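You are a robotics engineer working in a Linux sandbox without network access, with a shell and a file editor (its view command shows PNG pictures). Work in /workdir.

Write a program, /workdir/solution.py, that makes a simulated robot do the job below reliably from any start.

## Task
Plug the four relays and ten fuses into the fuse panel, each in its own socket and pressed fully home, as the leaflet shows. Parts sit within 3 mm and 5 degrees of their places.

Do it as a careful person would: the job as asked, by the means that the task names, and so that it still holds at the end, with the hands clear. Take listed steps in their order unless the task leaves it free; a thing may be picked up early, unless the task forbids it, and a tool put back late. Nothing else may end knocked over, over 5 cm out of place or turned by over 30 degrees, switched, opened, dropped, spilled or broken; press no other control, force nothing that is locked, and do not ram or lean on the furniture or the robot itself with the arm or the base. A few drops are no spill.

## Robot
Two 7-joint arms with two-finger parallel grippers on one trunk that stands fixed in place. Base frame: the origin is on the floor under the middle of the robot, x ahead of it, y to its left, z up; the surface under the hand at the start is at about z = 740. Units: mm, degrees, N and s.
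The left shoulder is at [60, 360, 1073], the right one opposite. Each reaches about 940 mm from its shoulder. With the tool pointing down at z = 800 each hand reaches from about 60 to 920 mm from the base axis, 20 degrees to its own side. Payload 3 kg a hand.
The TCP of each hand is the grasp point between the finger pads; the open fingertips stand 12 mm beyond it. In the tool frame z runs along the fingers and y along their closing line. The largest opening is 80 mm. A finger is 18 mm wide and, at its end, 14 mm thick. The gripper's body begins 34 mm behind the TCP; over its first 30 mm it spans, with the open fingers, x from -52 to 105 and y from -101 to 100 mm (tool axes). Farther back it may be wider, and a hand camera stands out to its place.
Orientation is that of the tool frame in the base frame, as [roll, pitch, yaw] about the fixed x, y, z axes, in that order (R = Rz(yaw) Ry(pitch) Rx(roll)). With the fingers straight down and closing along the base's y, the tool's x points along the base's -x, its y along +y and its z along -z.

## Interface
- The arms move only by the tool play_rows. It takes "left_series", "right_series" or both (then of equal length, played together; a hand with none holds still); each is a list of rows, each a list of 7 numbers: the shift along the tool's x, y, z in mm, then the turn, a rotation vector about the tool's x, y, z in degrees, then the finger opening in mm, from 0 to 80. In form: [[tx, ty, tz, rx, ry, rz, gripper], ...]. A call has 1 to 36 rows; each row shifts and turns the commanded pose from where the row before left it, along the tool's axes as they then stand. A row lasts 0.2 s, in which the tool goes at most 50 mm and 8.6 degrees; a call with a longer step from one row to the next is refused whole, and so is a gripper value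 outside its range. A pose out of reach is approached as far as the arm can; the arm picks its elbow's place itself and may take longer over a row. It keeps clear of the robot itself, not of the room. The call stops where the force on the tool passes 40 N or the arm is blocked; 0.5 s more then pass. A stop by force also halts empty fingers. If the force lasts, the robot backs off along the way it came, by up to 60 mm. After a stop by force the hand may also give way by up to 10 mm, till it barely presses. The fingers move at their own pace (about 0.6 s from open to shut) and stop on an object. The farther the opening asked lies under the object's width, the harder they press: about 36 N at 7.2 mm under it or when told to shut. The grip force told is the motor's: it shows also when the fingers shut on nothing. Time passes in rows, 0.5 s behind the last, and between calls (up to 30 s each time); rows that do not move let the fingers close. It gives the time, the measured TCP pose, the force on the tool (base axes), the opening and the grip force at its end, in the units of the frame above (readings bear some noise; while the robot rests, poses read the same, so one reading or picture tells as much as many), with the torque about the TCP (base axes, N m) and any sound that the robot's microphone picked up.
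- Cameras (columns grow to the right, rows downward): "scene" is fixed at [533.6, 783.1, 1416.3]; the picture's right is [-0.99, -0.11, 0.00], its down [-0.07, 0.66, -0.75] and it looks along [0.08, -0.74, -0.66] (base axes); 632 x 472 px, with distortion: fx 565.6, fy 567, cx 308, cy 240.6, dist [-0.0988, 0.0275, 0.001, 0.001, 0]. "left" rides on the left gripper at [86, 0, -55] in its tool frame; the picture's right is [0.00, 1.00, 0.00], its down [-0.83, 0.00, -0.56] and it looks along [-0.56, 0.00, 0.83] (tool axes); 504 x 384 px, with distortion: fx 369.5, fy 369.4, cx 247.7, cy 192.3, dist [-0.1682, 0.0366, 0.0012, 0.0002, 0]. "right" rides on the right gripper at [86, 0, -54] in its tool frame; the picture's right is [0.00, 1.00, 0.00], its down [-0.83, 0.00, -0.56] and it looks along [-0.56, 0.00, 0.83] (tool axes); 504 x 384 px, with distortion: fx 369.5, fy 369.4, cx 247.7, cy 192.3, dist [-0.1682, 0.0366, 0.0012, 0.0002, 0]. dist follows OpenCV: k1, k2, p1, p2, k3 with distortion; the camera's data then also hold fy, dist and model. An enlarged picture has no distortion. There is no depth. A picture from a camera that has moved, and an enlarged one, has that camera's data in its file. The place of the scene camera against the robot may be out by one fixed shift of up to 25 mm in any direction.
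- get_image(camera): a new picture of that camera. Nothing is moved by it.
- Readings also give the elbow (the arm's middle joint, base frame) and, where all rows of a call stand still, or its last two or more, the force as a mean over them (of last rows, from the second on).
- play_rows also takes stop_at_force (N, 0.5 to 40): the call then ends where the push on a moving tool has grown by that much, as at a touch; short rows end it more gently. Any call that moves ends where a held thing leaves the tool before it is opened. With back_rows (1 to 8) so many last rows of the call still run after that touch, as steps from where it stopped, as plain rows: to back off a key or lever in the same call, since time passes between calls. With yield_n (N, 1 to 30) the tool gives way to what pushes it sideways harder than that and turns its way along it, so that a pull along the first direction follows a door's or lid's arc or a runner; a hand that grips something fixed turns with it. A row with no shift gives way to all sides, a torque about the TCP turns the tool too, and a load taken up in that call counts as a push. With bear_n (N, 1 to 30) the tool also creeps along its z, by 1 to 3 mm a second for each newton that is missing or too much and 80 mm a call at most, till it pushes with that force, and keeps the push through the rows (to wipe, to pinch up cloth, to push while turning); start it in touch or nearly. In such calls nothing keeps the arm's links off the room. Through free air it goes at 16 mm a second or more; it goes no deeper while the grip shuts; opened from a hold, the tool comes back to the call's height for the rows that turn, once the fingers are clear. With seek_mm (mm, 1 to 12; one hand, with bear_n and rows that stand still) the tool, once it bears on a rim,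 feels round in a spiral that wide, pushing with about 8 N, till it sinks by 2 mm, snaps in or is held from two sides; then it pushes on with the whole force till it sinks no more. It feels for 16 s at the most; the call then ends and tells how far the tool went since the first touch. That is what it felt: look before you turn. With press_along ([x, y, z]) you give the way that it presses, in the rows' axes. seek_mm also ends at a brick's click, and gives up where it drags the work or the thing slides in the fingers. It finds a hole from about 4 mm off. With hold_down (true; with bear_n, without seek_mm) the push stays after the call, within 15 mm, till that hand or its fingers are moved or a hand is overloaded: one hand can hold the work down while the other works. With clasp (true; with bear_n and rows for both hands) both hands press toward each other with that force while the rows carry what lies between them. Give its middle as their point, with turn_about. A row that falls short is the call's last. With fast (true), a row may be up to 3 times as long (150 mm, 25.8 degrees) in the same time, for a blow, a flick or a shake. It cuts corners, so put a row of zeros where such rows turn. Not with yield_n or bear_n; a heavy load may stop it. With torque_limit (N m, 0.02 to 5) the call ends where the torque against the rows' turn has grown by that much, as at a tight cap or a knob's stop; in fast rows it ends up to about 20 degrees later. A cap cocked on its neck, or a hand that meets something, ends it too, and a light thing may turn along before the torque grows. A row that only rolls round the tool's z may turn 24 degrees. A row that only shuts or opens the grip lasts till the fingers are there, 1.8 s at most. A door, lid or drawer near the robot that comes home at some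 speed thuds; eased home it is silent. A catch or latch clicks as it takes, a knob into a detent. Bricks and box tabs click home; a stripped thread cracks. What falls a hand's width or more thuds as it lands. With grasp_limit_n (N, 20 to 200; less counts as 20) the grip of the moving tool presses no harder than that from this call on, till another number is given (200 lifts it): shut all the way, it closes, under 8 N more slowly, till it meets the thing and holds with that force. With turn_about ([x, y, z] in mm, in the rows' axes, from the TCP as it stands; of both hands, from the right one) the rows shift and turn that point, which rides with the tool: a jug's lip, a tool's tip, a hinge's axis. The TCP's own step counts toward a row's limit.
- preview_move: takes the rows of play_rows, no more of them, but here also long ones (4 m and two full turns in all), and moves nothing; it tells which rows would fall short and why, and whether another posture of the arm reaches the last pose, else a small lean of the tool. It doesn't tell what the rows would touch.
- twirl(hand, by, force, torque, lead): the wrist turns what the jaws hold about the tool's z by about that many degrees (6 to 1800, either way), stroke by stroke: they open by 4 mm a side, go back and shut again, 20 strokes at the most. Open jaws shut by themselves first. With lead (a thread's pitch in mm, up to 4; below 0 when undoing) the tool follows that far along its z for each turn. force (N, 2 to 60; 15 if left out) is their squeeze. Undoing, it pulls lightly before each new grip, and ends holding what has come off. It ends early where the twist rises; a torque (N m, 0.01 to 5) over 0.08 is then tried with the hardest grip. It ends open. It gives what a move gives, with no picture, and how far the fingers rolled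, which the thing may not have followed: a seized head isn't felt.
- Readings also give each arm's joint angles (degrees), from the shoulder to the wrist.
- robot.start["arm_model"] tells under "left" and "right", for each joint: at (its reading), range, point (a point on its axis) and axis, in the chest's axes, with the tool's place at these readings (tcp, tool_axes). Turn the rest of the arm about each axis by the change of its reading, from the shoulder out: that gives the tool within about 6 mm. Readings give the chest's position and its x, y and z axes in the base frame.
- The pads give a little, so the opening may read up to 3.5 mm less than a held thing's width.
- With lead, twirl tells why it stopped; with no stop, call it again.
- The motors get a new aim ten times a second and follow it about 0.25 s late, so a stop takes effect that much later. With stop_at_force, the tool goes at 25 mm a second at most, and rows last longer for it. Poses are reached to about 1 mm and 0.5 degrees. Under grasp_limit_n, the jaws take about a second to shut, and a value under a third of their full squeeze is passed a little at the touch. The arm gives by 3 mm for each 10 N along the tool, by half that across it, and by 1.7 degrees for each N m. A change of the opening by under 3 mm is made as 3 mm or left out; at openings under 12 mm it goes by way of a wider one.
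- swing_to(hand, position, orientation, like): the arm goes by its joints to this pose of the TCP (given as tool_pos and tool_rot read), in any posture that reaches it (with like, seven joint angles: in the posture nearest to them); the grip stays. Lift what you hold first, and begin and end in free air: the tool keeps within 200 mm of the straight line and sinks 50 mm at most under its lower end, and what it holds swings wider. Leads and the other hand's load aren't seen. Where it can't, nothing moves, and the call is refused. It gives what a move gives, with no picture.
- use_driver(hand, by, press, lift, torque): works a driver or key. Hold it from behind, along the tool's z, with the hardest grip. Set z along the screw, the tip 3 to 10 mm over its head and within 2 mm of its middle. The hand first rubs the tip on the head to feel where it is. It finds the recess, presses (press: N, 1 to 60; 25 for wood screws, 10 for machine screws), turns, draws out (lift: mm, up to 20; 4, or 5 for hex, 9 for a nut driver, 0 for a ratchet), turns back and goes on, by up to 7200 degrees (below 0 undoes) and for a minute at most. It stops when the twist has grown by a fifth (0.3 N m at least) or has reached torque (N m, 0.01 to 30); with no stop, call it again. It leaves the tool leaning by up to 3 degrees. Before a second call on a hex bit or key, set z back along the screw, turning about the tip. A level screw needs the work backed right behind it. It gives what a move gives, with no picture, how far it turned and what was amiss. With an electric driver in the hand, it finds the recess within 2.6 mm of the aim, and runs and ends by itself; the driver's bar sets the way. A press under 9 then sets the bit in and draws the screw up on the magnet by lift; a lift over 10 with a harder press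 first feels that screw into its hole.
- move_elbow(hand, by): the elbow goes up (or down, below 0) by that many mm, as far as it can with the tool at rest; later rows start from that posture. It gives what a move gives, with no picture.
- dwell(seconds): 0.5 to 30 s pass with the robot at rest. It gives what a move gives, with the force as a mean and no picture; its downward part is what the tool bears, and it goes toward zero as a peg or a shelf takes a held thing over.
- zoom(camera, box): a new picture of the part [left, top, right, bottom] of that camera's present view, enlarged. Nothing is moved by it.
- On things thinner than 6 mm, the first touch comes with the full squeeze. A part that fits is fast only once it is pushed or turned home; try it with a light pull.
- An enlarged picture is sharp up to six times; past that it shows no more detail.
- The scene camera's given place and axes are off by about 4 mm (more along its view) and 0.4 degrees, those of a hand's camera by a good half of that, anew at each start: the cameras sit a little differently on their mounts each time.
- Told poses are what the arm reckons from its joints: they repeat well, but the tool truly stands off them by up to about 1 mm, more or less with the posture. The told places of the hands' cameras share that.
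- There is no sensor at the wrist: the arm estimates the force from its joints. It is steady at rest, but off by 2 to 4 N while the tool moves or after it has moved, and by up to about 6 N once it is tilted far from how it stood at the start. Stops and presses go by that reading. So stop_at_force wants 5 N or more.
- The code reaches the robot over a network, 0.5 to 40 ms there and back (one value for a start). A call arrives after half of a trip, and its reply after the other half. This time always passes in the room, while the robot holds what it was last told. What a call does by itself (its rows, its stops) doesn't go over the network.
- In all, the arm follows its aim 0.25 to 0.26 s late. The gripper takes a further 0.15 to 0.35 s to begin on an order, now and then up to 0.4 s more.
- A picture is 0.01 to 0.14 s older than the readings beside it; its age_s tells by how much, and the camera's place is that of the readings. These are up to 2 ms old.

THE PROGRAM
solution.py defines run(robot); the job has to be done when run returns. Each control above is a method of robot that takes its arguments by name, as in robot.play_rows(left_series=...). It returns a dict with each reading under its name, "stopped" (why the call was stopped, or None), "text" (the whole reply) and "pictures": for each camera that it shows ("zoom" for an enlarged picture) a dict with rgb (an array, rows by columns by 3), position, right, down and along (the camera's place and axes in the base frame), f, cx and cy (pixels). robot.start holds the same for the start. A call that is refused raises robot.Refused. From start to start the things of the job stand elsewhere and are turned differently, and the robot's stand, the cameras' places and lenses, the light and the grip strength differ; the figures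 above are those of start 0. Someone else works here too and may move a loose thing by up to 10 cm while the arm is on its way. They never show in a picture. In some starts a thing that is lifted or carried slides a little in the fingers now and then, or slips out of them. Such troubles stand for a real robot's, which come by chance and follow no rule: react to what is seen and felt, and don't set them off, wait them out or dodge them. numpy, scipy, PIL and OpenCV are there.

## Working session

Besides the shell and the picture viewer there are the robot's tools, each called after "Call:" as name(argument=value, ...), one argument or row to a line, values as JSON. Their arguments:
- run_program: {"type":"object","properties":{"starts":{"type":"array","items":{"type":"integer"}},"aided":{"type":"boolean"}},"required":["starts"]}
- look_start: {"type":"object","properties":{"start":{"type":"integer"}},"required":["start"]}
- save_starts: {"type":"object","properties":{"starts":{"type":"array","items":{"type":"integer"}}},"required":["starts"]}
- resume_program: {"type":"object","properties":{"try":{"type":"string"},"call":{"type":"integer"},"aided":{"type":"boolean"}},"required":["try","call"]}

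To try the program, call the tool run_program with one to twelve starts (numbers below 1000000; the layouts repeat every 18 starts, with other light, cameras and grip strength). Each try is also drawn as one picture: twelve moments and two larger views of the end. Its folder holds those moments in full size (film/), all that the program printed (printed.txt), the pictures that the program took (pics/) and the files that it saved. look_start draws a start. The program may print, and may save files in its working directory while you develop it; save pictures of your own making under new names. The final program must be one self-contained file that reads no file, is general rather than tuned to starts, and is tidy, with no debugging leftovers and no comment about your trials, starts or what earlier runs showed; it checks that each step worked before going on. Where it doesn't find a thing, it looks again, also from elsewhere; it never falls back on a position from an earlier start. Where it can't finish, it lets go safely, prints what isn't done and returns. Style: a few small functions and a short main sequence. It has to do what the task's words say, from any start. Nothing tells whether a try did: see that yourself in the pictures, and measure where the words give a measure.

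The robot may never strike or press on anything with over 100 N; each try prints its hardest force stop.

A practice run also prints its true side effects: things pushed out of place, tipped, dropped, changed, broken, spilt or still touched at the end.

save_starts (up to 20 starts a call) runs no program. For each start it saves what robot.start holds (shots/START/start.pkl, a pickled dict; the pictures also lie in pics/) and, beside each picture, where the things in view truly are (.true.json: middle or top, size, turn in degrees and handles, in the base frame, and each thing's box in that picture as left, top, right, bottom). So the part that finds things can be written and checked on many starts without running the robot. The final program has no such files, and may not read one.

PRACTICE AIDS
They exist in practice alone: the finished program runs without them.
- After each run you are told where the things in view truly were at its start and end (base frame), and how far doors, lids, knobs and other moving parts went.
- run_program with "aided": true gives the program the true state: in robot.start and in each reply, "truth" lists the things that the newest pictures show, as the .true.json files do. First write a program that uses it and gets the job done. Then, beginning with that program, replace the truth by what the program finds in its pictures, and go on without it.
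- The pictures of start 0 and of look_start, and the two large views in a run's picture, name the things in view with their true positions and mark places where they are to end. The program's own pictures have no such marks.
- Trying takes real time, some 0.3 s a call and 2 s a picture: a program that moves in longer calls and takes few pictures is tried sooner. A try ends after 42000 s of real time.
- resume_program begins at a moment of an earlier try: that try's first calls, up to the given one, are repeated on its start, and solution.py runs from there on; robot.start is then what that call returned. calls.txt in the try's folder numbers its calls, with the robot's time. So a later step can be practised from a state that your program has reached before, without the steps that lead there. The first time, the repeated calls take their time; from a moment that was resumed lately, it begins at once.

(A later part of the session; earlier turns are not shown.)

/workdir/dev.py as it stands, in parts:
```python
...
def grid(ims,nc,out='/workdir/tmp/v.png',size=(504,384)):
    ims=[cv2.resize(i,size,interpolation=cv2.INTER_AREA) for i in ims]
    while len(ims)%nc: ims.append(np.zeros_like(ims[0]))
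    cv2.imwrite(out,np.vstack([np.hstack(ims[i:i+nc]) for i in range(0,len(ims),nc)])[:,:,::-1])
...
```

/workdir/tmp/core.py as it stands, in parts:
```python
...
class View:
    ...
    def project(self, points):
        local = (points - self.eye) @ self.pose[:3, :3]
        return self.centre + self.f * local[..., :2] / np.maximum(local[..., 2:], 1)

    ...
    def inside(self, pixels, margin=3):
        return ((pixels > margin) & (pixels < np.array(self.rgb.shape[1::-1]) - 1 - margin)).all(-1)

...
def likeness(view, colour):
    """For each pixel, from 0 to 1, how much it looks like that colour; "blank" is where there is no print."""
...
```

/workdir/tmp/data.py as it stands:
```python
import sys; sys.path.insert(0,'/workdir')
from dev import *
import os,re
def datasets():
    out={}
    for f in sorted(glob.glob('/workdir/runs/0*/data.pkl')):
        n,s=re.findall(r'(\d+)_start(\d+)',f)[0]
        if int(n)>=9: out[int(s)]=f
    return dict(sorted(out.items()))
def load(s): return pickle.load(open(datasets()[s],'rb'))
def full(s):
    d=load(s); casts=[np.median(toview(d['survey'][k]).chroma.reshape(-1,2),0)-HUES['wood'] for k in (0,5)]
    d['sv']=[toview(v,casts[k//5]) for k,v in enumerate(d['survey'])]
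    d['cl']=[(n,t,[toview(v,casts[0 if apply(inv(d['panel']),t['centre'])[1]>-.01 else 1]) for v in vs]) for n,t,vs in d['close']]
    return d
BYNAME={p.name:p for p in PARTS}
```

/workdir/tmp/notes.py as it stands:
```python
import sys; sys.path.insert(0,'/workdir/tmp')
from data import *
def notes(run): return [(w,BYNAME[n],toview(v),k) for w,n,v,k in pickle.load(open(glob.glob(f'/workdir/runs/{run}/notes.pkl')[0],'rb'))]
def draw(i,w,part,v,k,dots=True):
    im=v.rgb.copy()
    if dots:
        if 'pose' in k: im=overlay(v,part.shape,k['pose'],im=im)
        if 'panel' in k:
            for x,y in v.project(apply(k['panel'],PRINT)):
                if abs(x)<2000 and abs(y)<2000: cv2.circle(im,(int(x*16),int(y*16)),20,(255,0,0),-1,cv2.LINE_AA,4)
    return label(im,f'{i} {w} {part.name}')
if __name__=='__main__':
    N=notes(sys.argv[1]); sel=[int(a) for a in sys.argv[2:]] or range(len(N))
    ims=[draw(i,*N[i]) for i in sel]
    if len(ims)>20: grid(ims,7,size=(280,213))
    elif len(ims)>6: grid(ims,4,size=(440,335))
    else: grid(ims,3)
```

Call:
run_program(
  starts=[108,109,110,111,112,113,114,115,116,117,118,119],
)

```text
start 108: the program ran to its end; ended at 1242 s after 819 calls; force stops 0; side effects: none; picture: runs/022_start108/film.png
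truly, at the start (base frame, mm): black relay middle [799.0, 147.0, 754.0], turned 16.0 degrees; green relay middle [582.0, 173.0, 754.0], turned -17.0 degrees; grey relay middle [800.0, 264.0, 754.0], turned -69.0 degrees; yellow relay middle [722.0, 368.0, 754.0], turned 51.0 degrees; blue maxi fuse middle [608.0, 19.0, 750.0], turned -173.0 degrees; orange maxi fuse middle [802.0, -407.0, 744.0], turned 120.0 degrees; green maxi fuse middle [769.0, -99.0, 750.0], turned 3.0 degrees; red maxi fuse middle [760.0, -202.0, 744.0], turned -86.0 degrees; yellow blade fuse middle [812.0, -257.0, 743.0], turned -83.0 degrees; red blade fuse middle [488.0, -173.0, 743.0], turned -33.0 degrees; green blade fuse middle [590.0, -202.0, 743.0], turned 147.0 degrees; brown blade fuse middle [823.0, -164.0, 743.0], turned -107.0 degrees; blue blade fuse middle [473.0, -237.0, 743.0], turned -102.0 degrees; purple blade fuse middle [598.0, -167.0, 743.0], turned -118.0 degrees; fuse holder middle [685.0, -275.0, 749.0], turned -90.0 degrees; relay holder middle [685.0, 255.0, 749.0], turned -90.0 degrees
truly, at the end (base frame, mm): black relay middle [719.0, 77.0, 798.0], turned -90.0 degrees; green relay middle [719.0, 26.0, 797.0], turned -90.0 degrees; grey relay middle [719.0, -26.0, 797.0], turned -90.0 degrees; yellow relay middle [719.0, -79.0, 798.0], turned -90.0 degrees; blue maxi fuse middle [661.0, 92.0, 795.0], turned -90.0 degrees; orange maxi fuse middle [661.0, 66.0, 795.0], turned -90.0 degrees; green maxi fuse middle [661.0, 40.0, 795.0], turned -90.0 degrees; red maxi fuse middle [661.0, 14.0, 795.0], turned -90.0 degrees; yellow blade fuse middle [661.0, -18.0, 793.0], turned -90.0 degrees; red blade fuse middle [661.0, -35.0, 793.0], turned -90.0 degrees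; green blade fuse middle [661.0, -51.0, 793.0], turned -90.0 degrees; brown blade fuse middle [661.0, -68.0, 793.0], turned -90.0 degrees; blue blade fuse middle [661.0, -84.0, 793.0], turned -90.0 degrees; purple blade fuse middle [661.0, -101.0, 793.0], turned -90.0 degrees
undone []

start 109: the program ran to its end; ended at 1350 s after 827 calls; force stops 0; side effects: none; picture: runs/022_start109/film.png
truly, at the start (base frame, mm): black relay middle [916.0, 282.0, 754.0], turned -68.0 degrees; green relay middle [519.0, 340.0, 754.0], turned 81.0 degrees; grey relay middle [518.0, 167.0, 754.0], turned 163.0 degrees; yellow relay middle [526.0, 224.0, 754.0], turned -73.0 degrees; blue maxi fuse middle [784.0, -281.0, 744.0], turned -110.0 degrees; orange maxi fuse middle [500.0, 16.0, 744.0], turned -128.0 degrees; green maxi fuse middle [833.0, -404.0, 744.0], turned 12.0 degrees; red maxi fuse middle [626.0, -171.0, 744.0], turned -113.0 degrees; yellow blade fuse middle [670.0, -398.0, 743.0], turned 22.0 degrees; red blade fuse middle [786.0, -224.0, 743.0], turned -137.0 degrees; green blade fuse middle [765.0, -163.0, 743.0], turned 129.0 degrees; brown blade fuse middle [537.0, -227.0, 743.0], turned 174.0 degrees; blue blade fuse middle [596.0, -226.0, 743.0], turned -35.0 degrees; purple blade fuse middle [533.0, -136.0, 743.0], turned -83.0 degrees; fuse holder middle [685.0, -275.0, 749.0], turned -90.0 degrees; relay holder middle [685.0, 255.0, 749.0], turned -90.0 degrees
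truly, at the end (base frame, mm): black relay middle [916.0, 282.0, 754.0], turned -68.0 degrees; green relay middle [719.0, 25.0, 798.0], turned -90.0 degrees; grey relay middle [719.0, -26.0, 797.0], turned -90.0 degrees; yellow relay middle [719.0, -79.0, 798.0], turned -90.0 degrees; blue maxi fuse middle [661.0, 92.0, 795.0], turned -90.0 degrees; orange maxi fuse middle [661.0, 66.0, 795.0], turned -90.0 degrees; green maxi fuse middle [661.0, 40.0, 796.0], turned -90.0 degrees; red maxi fuse middle [661.0, 14.0, 795.0], turned -90.0 degrees; yellow blade fuse middle [661.0, -18.0, 793.0], turned -90.0 degrees; red blade fuse middle [661.0, -35.0, 794.0], turned -90.0 degrees; green blade fuse middle [661.0, -51.0, 793.0], turned -90.0 degrees; brown blade fuse middle [661.0, -67.0, 793.0], turned -90.0 degrees; blue blade fuse middle [661.0, -84.0, 793.0], turned -90.0 degrees; purple blade fuse middle [661.0, -101.0, 793.0], turned -90.0 degrees
undone ['black relay']

start 110: the program ran to its end; ended at 1225 s after 793 calls; force stops 0; side effects: none; picture: runs/022_start110/film.png
truly, at the start (base frame, mm): black relay middle [708.0, 122.0, 754.0], turned -118.0 degrees; green relay middle [542.0, 109.0, 757.0], turned 90.0 degrees; grey relay middle [692.0, 60.0, 754.0], turned 133.0 degrees; yellow relay middle [612.0, 117.0, 754.0], turned 93.0 degrees; blue maxi fuse middle [396.0, -299.0, 744.0], turned 135.0 degrees; orange maxi fuse middle [692.0, -302.0, 744.0], turned -69.0 degrees; green maxi fuse middle [787.0, -266.0, 744.0], turned -54.0 degrees; red maxi fuse middle [725.0, -241.0, 744.0], turned 21.0 degrees; yellow blade fuse middle [467.0, -91.0, 743.0], turned 111.0 degrees; red blade fuse middle [332.0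, -358.0, 743.0], turned -107.0 degrees; green blade fuse middle [625.0, -416.0, 743.0], turned 115.0 degrees; brown blade fuse middle [442.0, -178.0, 743.0], turned -115.0 degrees; blue blade fuse middle [729.0, -427.0, 743.0], turned -36.0 degrees; purple blade fuse middle [556.0, -207.0, 743.0], turned 154.0 degrees; relay holder middle [585.0, 205.0, 749.0], turned -90.0 degrees; fuse holder middle [585.0, -325.0, 749.0], turned -90.0 degrees
truly, at the end (base frame, mm): black relay middle [619.0, 28.0, 798.0], turned -90.0 degrees; green relay middle [619.0, -24.0, 798.0], turned -90.0 degrees; grey relay middle [619.0, -76.0, 798.0], turned -90.0 degrees; yellow relay middle [619.0, -128.0, 797.0], turned -90.0 degrees; blue maxi fuse middle [561.0, 42.0, 795.0], turned 90.0 degrees; orange maxi fuse middle [561.0, 16.0, 796.0], turned -90.0 degrees; green maxi fuse middle [561.0, -10.0, 796.0], turned -90.0 degrees; red maxi fuse middle [561.0, -36.0, 795.0], turned -90.0 degrees; yellow blade fuse middle [561.0, -68.0, 793.0], turned 90.0 degrees; red blade fuse middle [561.0, -85.0, 793.0], turned -90.0 degrees; green blade fuse middle [561.0, -101.0, 793.0], turned -90.0 degrees; brown blade fuse middle [561.0, -118.0, 794.0], turned -90.0 degrees; blue blade fuse middle [561.0, -134.0, 793.0], turned -90.0 degrees; purple blade fuse middle [561.0, -151.0, 793.0], turned -90.0 degrees; fuse holder middle [585.0, -325.0, 749.0], turned -90.0 degrees; relay holder middle [585.0, 205.0, 749.0], turned -90.0 degrees
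undone []

start 111: the program ran to its end; ended at 1542 s after 900 calls; force stops 0; side effects: none; picture: runs/022_start111/film.png
truly, at the start (base frame, mm): black relay middle [771.0, -80.0, 759.0], turned 0.0 degrees; green relay middle [548.0, 291.0, 754.0], turned -1.0 degrees; grey relay middle [613.0, 157.0, 758.0], turned 66.0 degrees; yellow relay middle [843.0, 212.0, 754.0], turned -10.0 degrees; blue maxi fuse middle [684.0, -141.0, 750.0], turned -101.0 degrees; orange maxi fuse middle [712.0, -453.0, 744.0], turned -84.0 degrees; green maxi fuse middle [881.0, -364.0, 744.0], turned -100.0 degrees; red maxi fuse middle [510.0, -61.0, 744.0], turned 1.0 degrees; yellow blade fuse middle [609.0, -76.0, 749.0], turned 163.0 degrees; red blade fuse middle [799.0, -326.0, 743.0], turned -165.0 degrees; green blade fuse middle [521.0, -135.0, 743.0], turned 85.0 degrees; brown blade fuse middle [493.0, -180.0, 743.0], turned -84.0 degrees; blue blade fuse middle [538.0, 5.0, 743.0], turned 176.0 degrees; purple blade fuse middle [515.0, -283.0, 743.0], turned 110.0 degrees; fuse holder middle [685.0, -275.0, 749.0], turned -90.0 degrees; relay holder middle [685.0, 255.0, 749.0], turned -90.0 degrees
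truly, at the end (base frame, mm): black relay middle [719.0, 78.0, 797.0], turned -90.0 degrees; green relay middle [719.0, 26.0, 797.0], turned -90.0 degrees; grey relay middle [719.0, -26.0, 798.0], turned -91.0 degrees; yellow relay middle [719.0, -78.0, 797.0], turned -90.0 degrees; blue maxi fuse middle [661.0, 92.0, 795.0], turned -90.0 degrees; orange maxi fuse middle [661.0, 66.0, 795.0], turned -90.0 degrees; green maxi fuse middle [661.0, 40.0, 796.0], turned -90.0 degrees; red maxi fuse middle [661.0, 14.0, 795.0], turned -90.0 degrees; yellow blade fuse middle [661.0, -18.0, 793.0], turned -90.0 degrees; red blade fuse middle [661.0, -35.0, 794.0], turned -90.0 degrees; green blade fuse middle [661.0, -51.0, 793.0], turned -90.0 degrees; brown blade fuse middle [661.0, -68.0, 793.0], turned -90.0 degrees; blue blade fuse middle [661.0, -84.0, 793.0], turned -90.0 degrees; purple blade fuse middle [661.0, -101.0, 793.0], turned -90.0 degrees
undone []

start 112: the program ran to its end; ended at 1987 s after 1054 calls; force stops 0; side effects: none; picture: runs/022_start112/film.png
truly, at the start (base frame, mm): black relay middle [630.0, 205.0, 758.0], turned 90.0 degrees; green relay middle [779.0, 105.0, 757.0], turned 0.0 degrees; grey relay middle [774.0, 265.0, 754.0], turned -11.0 degrees; yellow relay middle [895.0, 253.0, 754.0], turned 150.0 degrees; blue maxi fuse middle [486.0, -215.0, 744.0], turned 49.0 degrees; orange maxi fuse middle [520.0, -115.0, 744.0], turned 162.0 degrees; green maxi fuse middle [765.0, -279.0, 744.0], turned -3.0 degrees; red maxi fuse middle [822.0, -166.0, 744.0], turned -73.0 degrees; yellow blade fuse middle [848.0, -324.0, 743.0], turned -124.0 degrees; red blade fuse middle [510.0, -56.0, 743.0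], turned 73.0 degrees; green blade fuse middle [569.0, -57.0, 743.0], turned -129.0 degrees; brown blade fuse middle [803.0, -112.0, 743.0], turned -68.0 degrees; purple blade fuse middle [601.0, 97.0, 747.0], turned 180.0 degrees; fuse holder middle [685.0, -225.0, 749.0], turned -90.0 degrees; relay holder middle [685.0, 305.0, 749.0], turned -90.0 degrees
truly, at the end (base frame, mm): black relay middle [719.0, 128.0, 797.0], turned -90.0 degrees; green relay middle [719.0, 76.0, 798.0], turned -90.0 degrees; grey relay middle [719.0, 24.0, 798.0], turned -90.0 degrees; yellow relay middle [762.0, -151.0, 758.0], turned 3.0 degrees; blue maxi fuse middle [661.0, 142.0, 795.0], turned -90.0 degrees; orange maxi fuse middle [661.0, 116.0, 795.0], turned -90.0 degrees; green maxi fuse middle [661.0, 90.0, 795.0], turned -90.0 degrees; red maxi fuse middle [661.0, 64.0, 795.0], turned -90.0 degrees; yellow blade fuse middle [661.0, 32.0, 793.0], turned -90.0 degrees; red blade fuse middle [661.0, 15.0, 794.0], turned -90.0 degrees; green blade fuse middle [661.0, -1.0, 793.0], turned -90.0 degrees; brown blade fuse middle [661.0, -18.0, 793.0], turned -90.0 degrees; blue blade fuse middle [661.0, -34.0, 793.0], turned -90.0 degrees; purple blade fuse middle [661.0, -50.0, 793.0], turned -90.0 degrees; relay holder middle [685.0, 305.0, 749.0], turned -90.0 degrees
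undone ['yellow relay']

start 113: the program ran to its end; ended at 1525 s after 998 calls; force stops 0; side effects: none; picture: runs/022_start113/film.png
truly, at the start (base frame, mm): black relay middle [540.0, 339.0, 754.0], turned -101.0 degrees; green relay middle [453.0, 151.0, 754.0], turned -96.0 degrees; grey relay middle [819.0, 367.0, 754.0], turned -147.0 degrees; yellow relay middle [542.0, 200.0, 754.0], turned 46.0 degrees; blue maxi fuse middle [793.0, 65.0, 744.0], turned -3.0 degrees; orange maxi fuse middle [676.0, -168.0, 744.0], turned 22.0 degrees; green maxi fuse middle [784.0, -88.0, 744.0], turned -2.0 degrees; red maxi fuse middle [878.0, -394.0, 744.0], turned -41.0 degrees; yellow blade fuse middle [745.0, -148.0, 748.0], turned -90.0 degrees; red blade fuse middle [838.0, -286.0, 743.0], turned -19.0 degrees; green blade fuse middle [849.0, -211.0, 743.0], turned -72.0 degrees; brown blade fuse middle [526.0, -27.0, 743.0], turned 82.0 degrees; blue blade fuse middle [670.0, -432.0, 743.0], turned -143.0 degrees; purple blade fuse middle [596.0, -21.0, 746.0], turned -179.0 degrees; fuse holder middle [685.0, -275.0, 749.0], turned -90.0 degrees; relay holder middle [685.0, 255.0, 749.0], turned -90.0 degrees
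truly, at the end (base frame, mm): black relay middle [719.0, 78.0, 798.0], turned -90.0 degrees; green relay middle [719.0, 26.0, 797.0], turned -90.0 degrees; grey relay middle [719.0, -26.0, 797.0], turned -90.0 degrees; yellow relay middle [719.0, -78.0, 797.0], turned -90.0 degrees; blue maxi fuse middle [661.0, 92.0, 795.0], turned 90.0 degrees; orange maxi fuse middle [661.0, 66.0, 796.0], turned -90.0 degrees; green maxi fuse middle [661.0, 40.0, 796.0], turned -90.0 degrees; red maxi fuse middle [661.0, 14.0, 795.0], turned -90.0 degrees; yellow blade fuse middle [661.0, -18.0, 793.0], turned 90.0 degrees; red blade fuse middle [661.0, -35.0, 793.0], turned -90.0 degrees; green blade fuse middle [661.0, -51.0, 793.0], turned -90.0 degrees; brown blade fuse middle [661.0, -68.0, 793.0], turned -90.0 degrees; blue blade fuse middle [661.0, -84.0, 793.0], turned -90.0 degrees; purple blade fuse middle [661.0, -101.0, 793.0], turned -90.0 degrees
undone []

start 114: the program ran to its end; ended at 1450 s after 855 calls; force stops 1, the hardest at 40 N; side effects: none; picture: runs/022_start114/film.png
truly, at the start (base frame, mm): black relay middle [484.0, 230.0, 754.0], turned 21.0 degrees; green relay middle [537.0, -123.0, 755.0], turned -179.0 degrees; grey relay middle [758.0, 242.0, 754.0], turned 128.0 degrees; yellow relay middle [539.0, -51.0, 757.0], turned 180.0 degrees; blue maxi fuse middle [812.0, -275.0, 744.0], turned 139.0 degrees; orange maxi fuse middle [638.0, -426.0, 744.0], turned 52.0 degrees; green maxi fuse middle [490.0, -178.0, 744.0], turned -167.0 degrees; red maxi fuse middle [485.0, -304.0, 744.0], turned 157.0 degrees; yellow blade fuse middle [412.0, -354.0, 743.0], turned 90.0 degrees; red blade fuse middle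 [759.0, -245.0, 743.0], turned -41.0 degrees; green blade fuse middle [399.0, -113.0, 743.0], turned -102.0 degrees; brown blade fuse middle [559.0, -329.0, 743.0], turned -73.0 degrees; blue blade fuse middle [530.0, -228.0, 743.0], turned -107.0 degrees; purple blade fuse middle [762.0, -342.0, 743.0], turned 63.0 degrees; fuse holder middle [635.0, -325.0, 749.0], turned -90.0 degrees; relay holder middle [635.0, 205.0, 749.0], turned -90.0 degrees
truly, at the end (base frame, mm): black relay middle [669.0, 28.0, 797.0], turned -90.0 degrees; green relay middle [669.0, -24.0, 798.0], turned -90.0 degrees; grey relay middle [669.0, -76.0, 798.0], turned -90.0 degrees; yellow relay middle [669.0, -128.0, 798.0], turned -90.0 degrees; blue maxi fuse middle [611.0, 42.0, 795.0], turned -90.0 degrees; orange maxi fuse middle [611.0, 16.0, 795.0], turned 90.0 degrees; green maxi fuse middle [611.0, -10.0, 795.0], turned -90.0 degrees; red maxi fuse middle [611.0, -36.0, 795.0], turned -90.0 degrees; yellow blade fuse middle [611.0, -68.0, 793.0], turned -90.0 degrees; red blade fuse middle [611.0, -84.0, 793.0], turned -90.0 degrees; green blade fuse middle [611.0, -101.0, 794.0], turned -90.0 degrees; brown blade fuse middle [611.0, -118.0, 794.0], turned -90.0 degrees; blue blade fuse middle [611.0, -134.0, 793.0], turned -90.0 degrees; purple blade fuse middle [611.0, -151.0, 793.0], turned -90.0 degrees; fuse holder middle [635.0, -325.0, 749.0], turned -90.0 degrees
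undone []

start 115: the program ran to its end; ended at 1423 s after 850 calls; force stops 0; side effects: none; picture: runs/022_start115/film.png
truly, at the start (base frame, mm): black relay middle [498.0, 14.0, 759.0], turned -179.0 degrees; green relay middle [441.0, 167.0, 754.0], turned 36.0 degrees; grey relay middle [734.0, 122.0, 754.0], turned -144.0 degrees; yellow relay middle [717.0, 304.0, 754.0], turned 78.0 degrees; blue maxi fuse middle [740.0, -243.0, 744.0], turned 88.0 degrees; orange maxi fuse middle [705.0, -185.0, 744.0], turned -17.0 degrees; green maxi fuse middle [717.0, -330.0, 744.0], turned 153.0 degrees; red maxi fuse middle [490.0, -320.0, 744.0], turned 16.0 degrees; yellow blade fuse middle [692.0, -86.0, 749.0], turned -125.0 degrees; red blade fuse middle [472.0, -146.0, 743.0], turned 101.0 degrees; green blade fuse middle [678.0, -54.0, 743.0], turned -155.0 degrees; brown blade fuse middle [467.0, -209.0, 743.0], turned -9.0 degrees; blue blade fuse middle [729.0, 67.0, 743.0], turned -170.0 degrees; purple blade fuse middle [433.0, 42.0, 743.0], turned -136.0 degrees; relay holder middle [585.0, 255.0, 749.0], turned -90.0 degrees; fuse holder middle [570.0, -306.0, 749.0], turned -87.0 degrees
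truly, at the end (base frame, mm): black relay middle [619.0, 78.0, 797.0], turned -90.0 degrees; green relay middle [619.0, 26.0, 798.0], turned -90.0 degrees; grey relay middle [619.0, -26.0, 797.0], turned -90.0 degrees; yellow relay middle [619.0, -78.0, 797.0], turned -90.0 degrees; blue maxi fuse middle [561.0, 92.0, 795.0], turned -90.0 degrees; orange maxi fuse middle [561.0, 66.0, 795.0], turned -90.0 degrees; green maxi fuse middle [561.0, 40.0, 795.0], turned -90.0 degrees; red maxi fuse middle [561.0, 14.0, 795.0], turned -90.0 degrees; yellow blade fuse middle [561.0, -18.0, 793.0], turned -90.0 degrees; red blade fuse middle [561.0, -35.0, 793.0], turned -90.0 degrees; green blade fuse middle [561.0, -51.0, 794.0], turned -90.0 degrees; brown blade fuse middle [561.0, -68.0, 793.0], turned -90.0 degrees; blue blade fuse middle [561.0, -84.0, 793.0], turned -90.0 degrees; purple blade fuse middle [561.0, -101.0, 793.0], turned -90.0 degrees; fuse holder middle [570.0, -306.0, 749.0], turned -87.0 degrees; relay holder middle [585.0, 255.0, 749.0], turned -90.0 degrees
undone []

start 116: the program ran to its end; ended at 1288 s after 898 calls; force stops 2, the hardest at 40 N; side effects: none; picture: runs/022_start116/film.png
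truly, at the start (base frame, mm): black relay middle [580.0, 471.0, 754.0], turned 147.0 degrees; green relay middle [390.0, 239.0, 754.0], turned 24.0 degrees; grey relay middle [719.0, 278.0, 754.0], turned 79.0 degrees; yellow relay middle [690.0, 479.0, 754.0], turned -63.0 degrees; blue maxi fuse middle [706.0, -67.0, 744.0], turned 175.0 degrees; orange maxi fuse middle [743.0, -167.0, 744.0], turned -8.0 degrees; green maxi fuse middle [648.0, -290.0, 744.0], turned -157.0 degrees; red maxi fuse middle [452.0, -293.0, 744.0], turned 101.0 degrees; yellow blade fuse middle [666.0, -147.0, 743.0], turned 166.0 degrees; red blade fuse middle [392.0, -83.0, 743.0], turned -104.0 degrees; green blade fuse middle [459.0, -220.0, 743.0], turned -84.0 degrees; brown blade fuse middle [459.0, -49.0, 743.0], turned 66.0 degrees; blue blade fuse middle [577.0, -291.0, 743.0], turned 66.0 degrees; purple blade fuse middle [417.0, 50.0, 743.0], turned -146.0 degrees; fuse holder middle [585.0, -175.0, 749.0], turned -90.0 degrees; relay holder middle [585.0, 355.0, 749.0], turned -90.0 degrees
truly, at the end (base frame, mm): black relay middle [619.0, 178.0, 797.0], turned -90.0 degrees; green relay middle [619.0, 126.0, 797.0], turned -90.0 degrees; grey relay middle [619.0, 74.0, 798.0], turned -90.0 degrees; yellow relay middle [619.0, 22.0, 797.0], turned -90.0 degrees; blue maxi fuse middle [561.0, 192.0, 795.0], turned -90.0 degrees; orange maxi fuse middle [561.0, 166.0, 796.0], turned -90.0 degrees; green maxi fuse middle [561.0, 140.0, 795.0], turned -90.0 degrees; red maxi fuse middle [561.0, 114.0, 796.0], turned -90.0 degrees; yellow blade fuse middle [561.0, 82.0, 794.0], turned -90.0 degrees; red blade fuse middle [561.0, 66.0, 794.0], turned -90.0 degrees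; green blade fuse middle [561.0, 49.0, 793.0], turned -90.0 degrees; brown blade fuse middle [561.0, 32.0, 794.0], turned -90.0 degrees; blue blade fuse middle [561.0, 16.0, 793.0], turned -90.0 degrees; purple blade fuse middle [561.0, -1.0, 794.0], turned -90.0 degrees; relay holder middle [585.0, 355.0, 749.0], turned -90.0 degrees
undone []

start 117: the program ran to its end; ended at 1246 s after 811 calls; force stops 0; side effects: none; picture: runs/022_start117/film.png
truly, at the start (base frame, mm): black relay middle [573.0, 477.0, 754.0], turned -5.0 degrees; green relay middle [705.0, 230.0, 754.0], turned -37.0 degrees; grey relay middle [428.0, 222.0, 754.0], turned 56.0 degrees; yellow relay middle [701.0, 405.0, 754.0], turned 24.0 degrees; blue maxi fuse middle [512.0, -322.0, 744.0], turned -14.0 degrees; orange maxi fuse middle [697.0, -218.0, 744.0], turned 48.0 degrees; green maxi fuse middle [417.0, -132.0, 744.0], turned 94.0 degrees; red maxi fuse middle [671.0, 154.0, 749.0], turned 0.0 degrees; yellow blade fuse middle [416.0, -43.0, 743.0], turned -13.0 degrees; red blade fuse middle [571.0, -37.0, 749.0], turned -49.0 degrees; green blade fuse middle [452.0, 110.0, 743.0], turned 48.0 degrees; brown blade fuse middle [409.0, 113.0, 743.0], turned 94.0 degrees; blue blade fuse middle [544.0, -68.0, 743.0], turned -96.0 degrees; purple blade fuse middle [635.0, -74.0, 743.0], turned 109.0 degrees; fuse holder middle [585.0, -175.0, 749.0], turned -90.0 degrees; relay holder middle [585.0, 355.0, 749.0], turned -90.0 degrees
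truly, at the end (base frame, mm): black relay middle [619.0, 178.0, 798.0], turned -89.0 degrees; green relay middle [619.0, 126.0, 798.0], turned -90.0 degrees; grey relay middle [619.0, 74.0, 797.0], turned -90.0 degrees; yellow relay middle [619.0, 22.0, 798.0], turned -90.0 degrees; blue maxi fuse middle [561.0, 192.0, 795.0], turned -90.0 degrees; orange maxi fuse middle [561.0, 166.0, 795.0], turned -90.0 degrees; green maxi fuse middle [561.0, 140.0, 795.0], turned -90.0 degrees; red maxi fuse middle [561.0, 114.0, 795.0], turned -90.0 degrees; yellow blade fuse middle [561.0, 82.0, 793.0], turned -90.0 degrees; red blade fuse middle [561.0, 65.0, 793.0], turned -90.0 degrees; green blade fuse middle [561.0, 49.0, 793.0], turned -90.0 degrees; brown blade fuse middle [561.0, 32.0, 794.0], turned -90.0 degrees; blue blade fuse middle [561.0, 16.0, 793.0], turned -90.0 degrees; purple blade fuse middle [561.0, -1.0, 794.0], turned 90.0 degrees; relay holder middle [585.0, 355.0, 749.0], turned -90.0 degrees
undone []

start 118: the program ran to its end; ended at 1561 s after 952 calls; force stops 1, the hardest at 40 N; side effects: none; picture: runs/022_start118/film.png
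truly, at the start (base frame, mm): black relay middle [602.0, 49.0, 760.0], turned 179.0 degrees; green relay middle [819.0, 100.0, 754.0], turned 95.0 degrees; grey relay middle [803.0, 167.0, 754.0], turned 18.0 degrees; yellow relay middle [741.0, 363.0, 754.0], turned 45.0 degrees; blue maxi fuse middle [841.0, -252.0, 744.0], turned -134.0 degrees; orange maxi fuse middle [703.0, -475.0, 744.0], turned 176.0 degrees; green maxi fuse middle [770.0, -46.0, 750.0], turned -3.0 degrees; red maxi fuse middle [477.0, -201.0, 744.0], turned -69.0 degrees; yellow blade fuse middle [490.0, -126.0, 743.0], turned -15.0 degrees; red blade fuse middle [571.0, -343.0, 743.0], turned 42.0 degrees; green blade fuse middle [510.0, -70.0, 743.0], turned 112.0 degrees; brown blade fuse middle [548.0, -142.0, 743.0], turned 103.0 degrees; blue blade fuse middle [595.0, -39.0, 752.0], turned 76.0 degrees; purple blade fuse middle [818.0, -392.0, 743.0], turned -119.0 degrees; relay holder middle [685.0, 255.0, 749.0], turned -90.0 degrees; fuse holder middle [685.0, -275.0, 749.0], turned -90.0 degrees
truly, at the end (base frame, mm): black relay middle [719.0, 78.0, 798.0], turned -90.0 degrees; green relay middle [719.0, 25.0, 798.0], turned -90.0 degrees; grey relay middle [719.0, -26.0, 798.0], turned -90.0 degrees; yellow relay middle [719.0, -78.0, 797.0], turned -90.0 degrees; green blade fuse middle [661.0, -51.0, 794.0], turned -90.0 degrees; brown blade fuse middle [661.0, -68.0, 794.0], turned -90.0 degrees; blue blade fuse middle [661.0, -84.0, 793.0], turned 90.0 degrees; purple blade fuse middle [661.0, -101.0, 793.0], turned -90.0 degrees
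undone []

start 119: the program ran to its end; ended at 2024 s after 833 calls; force stops 0; side effects: none; picture: runs/022_start119/film.png
truly, at the start (base frame, mm): black relay middle [612.0, 105.0, 754.0], turned 8.0 degrees; green relay middle [588.0, 8.0, 754.0], turned -42.0 degrees; grey relay middle [867.0, 418.0, 754.0], turned -164.0 degrees; yellow relay middle [827.0, 239.0, 754.0], turned 65.0 degrees; blue maxi fuse middle [878.0, -214.0, 744.0], turned -152.0 degrees; orange maxi fuse middle [780.0, -117.0, 744.0], turned -163.0 degrees; green maxi fuse middle [823.0, 73.0, 749.0], turned 0.0 degrees; red maxi fuse middle [543.0, -75.0, 744.0], turned -122.0 degrees; yellow blade fuse middle [600.0, -247.0, 743.0], turned -57.0 degrees; red blade fuse middle [770.0, -368.0, 743.0], turned 133.0 degrees; brown blade fuse middle [819.0, -337.0, 743.0], turned 82.0 degrees; blue blade fuse middle [862.0, -95.0, 743.0], turned -45.0 degrees; purple blade fuse middle [813.0, -191.0, 743.0], turned 133.0 degrees; relay holder middle [735.0, 305.0, 749.0], turned -90.0 degrees; fuse holder middle [735.0, -225.0, 749.0], turned -90.0 degrees
truly, at the end (base frame, mm): black relay middle [769.0, 128.0, 797.0], turned -90.0 degrees; green relay middle [769.0, 76.0, 797.0], turned -90.0 degrees; grey relay middle [769.0, 24.0, 798.0], turned -90.0 degrees; yellow relay middle [769.0, -28.0, 798.0], turned -90.0 degrees; blue maxi fuse middle [711.0, 142.0, 795.0], turned -90.0 degrees; orange maxi fuse middle [711.0, 116.0, 796.0], turned -90.0 degrees; green maxi fuse middle [823.0, 73.0, 749.0], turned 0.0 degrees; red maxi fuse middle [711.0, 64.0, 795.0], turned -90.0 degrees; yellow blade fuse middle [711.0, 32.0, 793.0], turned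 -90.0 degrees; red blade fuse middle [711.0, 15.0, 793.0], turned -90.0 degrees; brown blade fuse middle [711.0, -18.0, 793.0], turned -90.0 degrees; blue blade fuse middle [711.0, -34.0, 793.0], turned -90.0 degrees; purple blade fuse middle [711.0, -51.0, 794.0], turned -90.0 degrees
undone ['green maxi fuse', 'green blade fuse']
```

```bash
cd /workdir; cat tmp/o27.txt | tr '\n' ' '; echo; for d in runs/022*; do echo "== $d $(grep STOCK $d/log.txt)"; grep -E "TROUBLE|REFUSED|STOPPED|gone|^[0-9]+ drag| press" $d/log.txt | cut -c1-90 | awk '{k=$2$3$4$5$6$7; if(k!=p) printf "%s; ", $0; p=k}'; echo; done; grep -h "stop:" runs/022*/log.txt | sed 's/^[0-9]* *//; s/[0-9.]\+/N/g' | cut -c1-60 | sort | uniq -c | sort -rn | head -5
```

```text
0: [orange maxi fuse s1.53 sh0.93 e1.0 tilt 95/90] t101 1: [green blade fuse s1.13 sh0.91 e2.4 tilt 100/90] t75 2: t587 3: t577 4: t442 5: t436 6: [green maxi fuse s0.03 sh0.33 e12.6 tilt 18/90] t189 7: t206 8: [grey relay s1.84 sh0.82 e1.7 tilt 96/90] t167 9: t199 10: t174 11: [blue blade fuse s1.75 sh0.93 e1.7 tilt 82/90] t144 12: t121 13: t143 14: t154 15: t184 16: t185 17: t125 
== runs/022_start108 265 STOCK []

== runs/022_start109 244 STOCK ['black relay']

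== runs/022_start110 250 STOCK []

== runs/022_start111 259 STOCK []
285 TROUBLE black relay it is not well between the fingers; 796 REFUSED right it found no way there; nothing moved [  -2.4   48.4    1.2   89.5  -23.7; 929 TROUBLE yellow blade fuse it is not where it was; 1088 drag red blade fuse right [ 655.8    10.14  825.78 -142.8   109.58    0.  ] [-53.13 -; 1118 TROUBLE red blade fuse no hand gets at it; 
== runs/022_start112 297 STOCK []
550 STOPPED left stopped (left hand): the held thing left the tool; the commanded pose is ; 550 TROUBLE yellow relay the arm was stopped on its way; 657 STOPPED left stopped (left hand): the held thing left the tool; the commanded pose is ; 657 TROUBLE yellow relay the arm was stopped on its way; 688 gone brown blade fuse; 784 drag yellow relay right [ 769.96 -210.26  788.15  -46.59  173.87    0.  ] [ 0. 55.  0.; 825 drag yellow relay right [ 770.23 -156.06  788.15    0.    180.      0.  ] [14.24 53.13; 866 drag yellow relay right [ 784.78 -104.23  788.15    0.    180.      0.  ] [-27.5  -47.; 908 drag yellow relay right [ 758.62 -150.92  788.15 -155.88   90.      0.  ] [ -0. -55.  ; 945 drag yellow relay right [ 759.13 -204.46  788.15 -155.88   90.      0.  ] [ 0. 55.  0.; 984 drag yellow relay right [ 759.76 -150.48  788.15 -155.88   90.      0.  ] [ -0. -55.  ; 1021 drag yellow relay right [ 760.22 -205.39  788.15 -155.88   90.      0.  ] [ 0. 55.  0; 1061 drag yellow relay right [ 760.51 -150.77  788.15 -155.88   90.      0.  ] [ -0. -55. ; 1099 drag yellow relay right [ 761.62 -205.49  788.15 -155.88   90.      0.  ] [ 0. 55.  0; 1593 TROUBLE brown blade fuse it is not well between the fingers; 1684 TROUBLE blue blade fuse it is not well between the fingers; 1790 TROUBLE purple blade fuse it is not well between the fingers;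 1892 TROUBLE purple blade fuse its pins do not find their slots; 
== runs/022_start113 262 STOCK []
324 TROUBLE black relay it has shifted in the fingers; 420 TROUBLE green relay it is not where it was; 981 TROUBLE yellow blade fuse it is not well between the fingers; 1158 TROUBLE red blade fuse its pins do not find their slots; 
== runs/022_start114 250 STOCK []
332 TROUBLE green relay it is not where it was; 1065 TROUBLE brown blade fuse it is not well between the fingers; 1235 drag blue blade fuse right [ 601.31   48.08  825.99 -116.4   116.4    20.53] [ 0. 55.; 
== runs/022_start115 254 STOCK []
493 TROUBLE yellow relay it is not where it was; 936 drag yellow blade fuse right [688.21 -90.55 770.51 -23.49 178.46   0.  ] [ 14.24 -53.1; 968 drag yellow blade fuse right [ 708.63 -140.65  770.51  -23.49  178.46    0.  ] [ -0. -; 1127 TROUBLE green blade fuse it is not well between the fingers; 
== runs/022_start116 239 STOCK []
476 TROUBLE yellow relay it is not well between the fingers; 909  press 1.21 [ 0.8 -1.2 15.2] snap; 1049  press 0.11 [ 1.3  1.1 16. ] snap; 1126  press 0.88 [ 0.  -0.1 17.8] snap; 1201  press 0.54 [-1.6 -0.9 18. ] snap; 1282  press 1.21 [-0.2 -0.6 16.4] snap; 
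== runs/022_start117 245 STOCK ['yellow relay']

== runs/022_start118 261 STOCK []
725 TROUBLE green maxi fuse the fingers met something; 847 drag green maxi fuse right [764.1  -45.84 766.4    0.   180.     0.  ] [ -0. -55.   0.; 1066  press 2.21 [-0.6  0.7  3.1] None; 1069 TROUBLE yellow blade fuse it is not home; 1196  press 0.21 [-0.4  0.2 17.6] snap; 1349 drag blue blade fuse left [595.69 -39.62 775.69   0.   180.     0.  ] [-55.   0.   0.; 1417 drag blue blade fuse right [582.94 -37.85 770.56 -46.59 173.87   0.  ] [-55.   0.   0; 
== runs/022_start119 281 STOCK []
333 REFUSED left it found no way there; nothing moved [  50.9   37.   -11.3  107.6 -124.9 ; 711 TROUBLE green maxi fuse no hand gets at it; 1352 TROUBLE green blade fuse no hand gets at it; 1889 drag blue blade fuse right [ 861.28 -101.1   759.9   173.26  -22.81   30.55] [-47.63 ; 
    424 stop: stopped in row N (right hand): the force on the tool c
     51 stop: stopped in row N (left hand): the force on the tool ch
      4 stop: stopped in row N (right hand): the force on the tool p
      2 stop: stopped (left hand): the held thing left the tool; the
      1 stop: stopped in row N (left hand): the held thing left the 
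```

```bash
cd /workdir && grep -n -E "inspect \['(black|grey)|furniture|RESULT black" runs/022_start109/log.txt | cut -c1-200; echo; grep -h inspect runs/022*/log.txt | python -c "
import sys,re
for l in sys.stdin:
    m=re.search(r'-> (.*?) \[(.*?)\] \[(.*?)\] (\S+) (\S+) (\S+) (\S+) \[',l)
    n,sc,sh,co,shade=m[1],*map(float,m.groups()[3:])
    if sc<.9 or sh<.72 or co<.5: print(n,m[2],sc,sh,co,shade)
"; grep -h -E "inspect.*-> (black|grey)" runs/022*/log.txt | sed -E 's/.*-> (black|grey).*\] \S+ \S+ \S+ (\S+) \[.*/\1 \2/' | tr '\n' ' '
```

```text
6:79 furniture [944.4   -7.36  -8.  ] [ 682.82 -274.21    0.  ] [684.82 255.79   0.  ]
13:127 inspect ['black relay', 'grey relay'] -> grey relay [523.44 165.41 754.08] [ 0.01 -1.   -0.  ] 1.88 0.92 0.97 0.11 [-1.84 -1.84 13.82]
47:404 RESULT black relay False

red blade fuse 655.8   10.14 799.57 0.69 0.65 0.71 -0.32
red blade fuse 617.5   -5.47 742.1  0.03 0.0 0.0 -0.42
red blade fuse 651.21  17.14 801.08 0.84 0.72 0.51 -0.5
red blade fuse 654.8   16.4  805.62 0.78 0.9 0.0 -0.39
yellow relay 735.89 149.48 760.65 0.06 0.77 0.0 -0.53
yellow relay 712.1  -29.   804.78 -0.18 0.38 0.0 -0.17
blue blade fuse 753.64 -26.56 749.31 0.83 0.97 0.91 -0.96
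green relay 444.87 173.35 764.06 -0.46 0.01 0.0 0.03
grey relay 440.57 233.92 755.17 0.72 0.75 0.0 -0.29
green relay  565.27 -134.38  762.1  -0.07 0.49 0.0 -0.56
blue blade fuse 601.31  44.67 802.82 0.82 0.8 0.82 -0.25
blue blade fuse 595.98  87.95 742.81 0.0 0.0 0.0 -0.37
yellow relay 712.51 280.14 764.1  -0.54 0.03 0.0 -0.02
yellow blade fuse 759.42 265.74 746.87 0.77 0.86 0.0 0.03
yellow relay 713.02 384.17 766.85 -0.44 0.06 0.0 -0.06
yellow blade fuse 723.84 -91.57 796.32 0.56 0.78 0.0 0.41
blue blade fuse 552.82 -45.71 759.46 -0.45 0.07 0.0 -0.08
grey 0.18 black -0.89 grey 0.11 black -0.58 grey 0.14 grey 0.08 black -0.59 black -0.37 grey 0.15 black -0.37 grey 0.08 black -0.54 black -0.53 grey -0.29 grey 0.14 black -0.53 grey 0.1 black -0.46 black -0.58 grey 0.11 black -0.56 grey 0.11 grey 0.03 black -0.79 grey -0.19 black -0.54 
```

```bash
cd /workdir && for s in 111 112 113 114 115 116; do echo == $s; grep -B7 -E "TROUBLE.*(not well|not where)" runs/022_start$s/log.txt | grep -E "pick|shut|width|TROUBLE|touch|put" | cut -c1-150; done
```

```text
== 111
280 pick black relay right lean 9.52 w 34.06 moved [-0.37 -0.61  0.08] -0.15 0.81 0.98
284  touch False False [-0.14  0.16  0.04]
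285  shut 28.1 [-8.15 -4.11  6.22]
285   width 28.1 34.06
285 TROUBLE black relay it is not well between the fingers
929 pick yellow blade fuse right lean 0.0 w 22.33 moved [0. 0. 0.] 0.0 -0.0 0.0
929 TROUBLE yellow blade fuse it is not where it was
952 pick yellow blade fuse right lean 0.0 w 22.33 moved [0. 0. 0.] -0.0 -0.0 0.0
952 TROUBLE yellow blade fuse it is not where it was
== 112
1587 pick brown blade fuse right lean 20.0 w 25.06 moved [-0.91 -0.16 -0.  ] -0.19 1.19 0.84
1592  touch True True [ 0.03  0.05 -0.5 ]
1593  shut 17.7 [-4.9  -2.12 14.97]
1593   width 17.7 25.06
1593 TROUBLE brown blade fuse it is not well between the fingers
1679 pick blue blade fuse right lean 0.0 w 25.36 moved [ 0.04 -0.21  0.01] -0.01 1.46 0.99
1683  touch True False [ 0.11 -0.01 -0.56]
1684  shut 0.0 [-13.48  -2.63   9.45]
1684   width 0.0 25.36
1684 TROUBLE blue blade fuse it is not well between the fingers
1702 pick blue blade fuse right lean 0.0 w 18.9 moved [0. 0. 0.] -0.0 -0.0 0.0
1702 TROUBLE blue blade fuse it is not where it was
1785 pick purple blade fuse right lean 15.4 w 19.2 moved [0.63 0.38 0.  ] -0.2 1.63 1.0
1789  touch False False [-0.16 -0.23  0.3 ]
1790  shut 11.2 [-0.15 -2.8  12.96]
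1790   width 11.2 19.2
1790 TROUBLE purple blade fuse it is not well between the fingers
== 113
420 pick green relay right lean 0.0 w 27.9 moved [-2.56  0.99  0.  ] 4.1 -0.9 0.0
420 TROUBLE green relay it is not where it was
976 pick yellow blade fuse right lean 25.7 w 19.2 moved [0.1  0.07 0.01] 0.09 1.3 1.0
980  touch False False [-0.26 -0.45  0.29]
981  shut 11.2 [11.15 -2.8  12.12]
981   width 11.2 19.2
981 TROUBLE yellow blade fuse it is not well between the fingers
== 114
332 pick green relay right lean 10.0 w 27.9 moved [0.25 0.95 0.  ] 3.61 -0.46 0.03
332 TROUBLE green relay it is not where it was
1059 pick brown blade fuse right lean 0.0 w 19.2 moved [-0.35  0.   -0.02] 0.35 1.51 0.99
1064  touch False False [-0.27  0.41  0.49]
1065  shut 11.3 [-0.16 -2.8  12.33]
1065   width 11.3 19.2
1065 TROUBLE brown blade fuse it is not well between the fingers
1091 pick brown blade fuse right lean 0.0 w 18.9 moved [ 0.41  0.26 -0.02] -0.31 1.02 0.87
1096  touch True False [ 0.26 -0.12 -0.81]
1097  shut 18.0 [7.49 0.   9.22]
1098   width 0.0 18.9
1098 TROUBLE brown blade fuse it is not well between the fingers
== 115
493 pick yellow relay left lean 0.0 w 27.9 moved [-1.3  -4.26 -0.  ] 0.04 -0.59 0.0
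493 TROUBLE yellow relay it is not where it was
1122 pick green blade fuse left lean 0.0 w 19.2 moved [-0.72 -0.11  0.01] -0.37 1.35 0.98
1126  touch False False [ 0.01 -0.11  0.08]
1127  shut 12.2 [-8.95  2.8  12.05]
1127   width 12.2 19.2
1127 TROUBLE green blade fuse it is not well between the fingers
== 116
470 pick yellow relay left lean 0.0 w 27.9 moved [ 0.23 -0.12 -0.02] -0.09 1.9 0.96
474  touch False False [0.5  0.13 0.37]
475  shut 28.0 [-15.37   0.     4.8 ]
476   width 0.0 27.9
476 TROUBLE yellow relay it is not well between the fingers
```

```bash
cd /workdir && export OMP_NUM_THREADS=1 OPENBLAS_NUM_THREADS=1 && cat > tmp/t29.py <<'E'
import sys; sys.path.insert(0,'/workdir/tmp')
from notes import *
N=notes('022_start109'); p=np.array([916,282,754.]); ims=[]
for w,part,v,k in N:
    if w=='survey':
        x,y=v.project(p).astype(int)
        im=v.rgb.copy(); cv2.circle(im,(int(x),int(y)),30,(0,255,0)); ims.append(im)
        if v.inside(np.array([x,y]),5): print(v.cast,v.chroma[y,x],v.light[y,x],likeness(v,'plain')[y,x],v.rgb[y,x])
grid(ims,5,size=(336,256))
E
python tmp/t29.py
```

```text
[-0.05 -0.04] [0.02 0.04] 0.17822027 1.0 [158 163 164]
[-0.04 -0.06] [0.04 0.03] -1.004209 1.0 [49 48 50]
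[-0.04 -0.06] [0.03 0.07] -0.9049177 1.0 [48 50 49]
```

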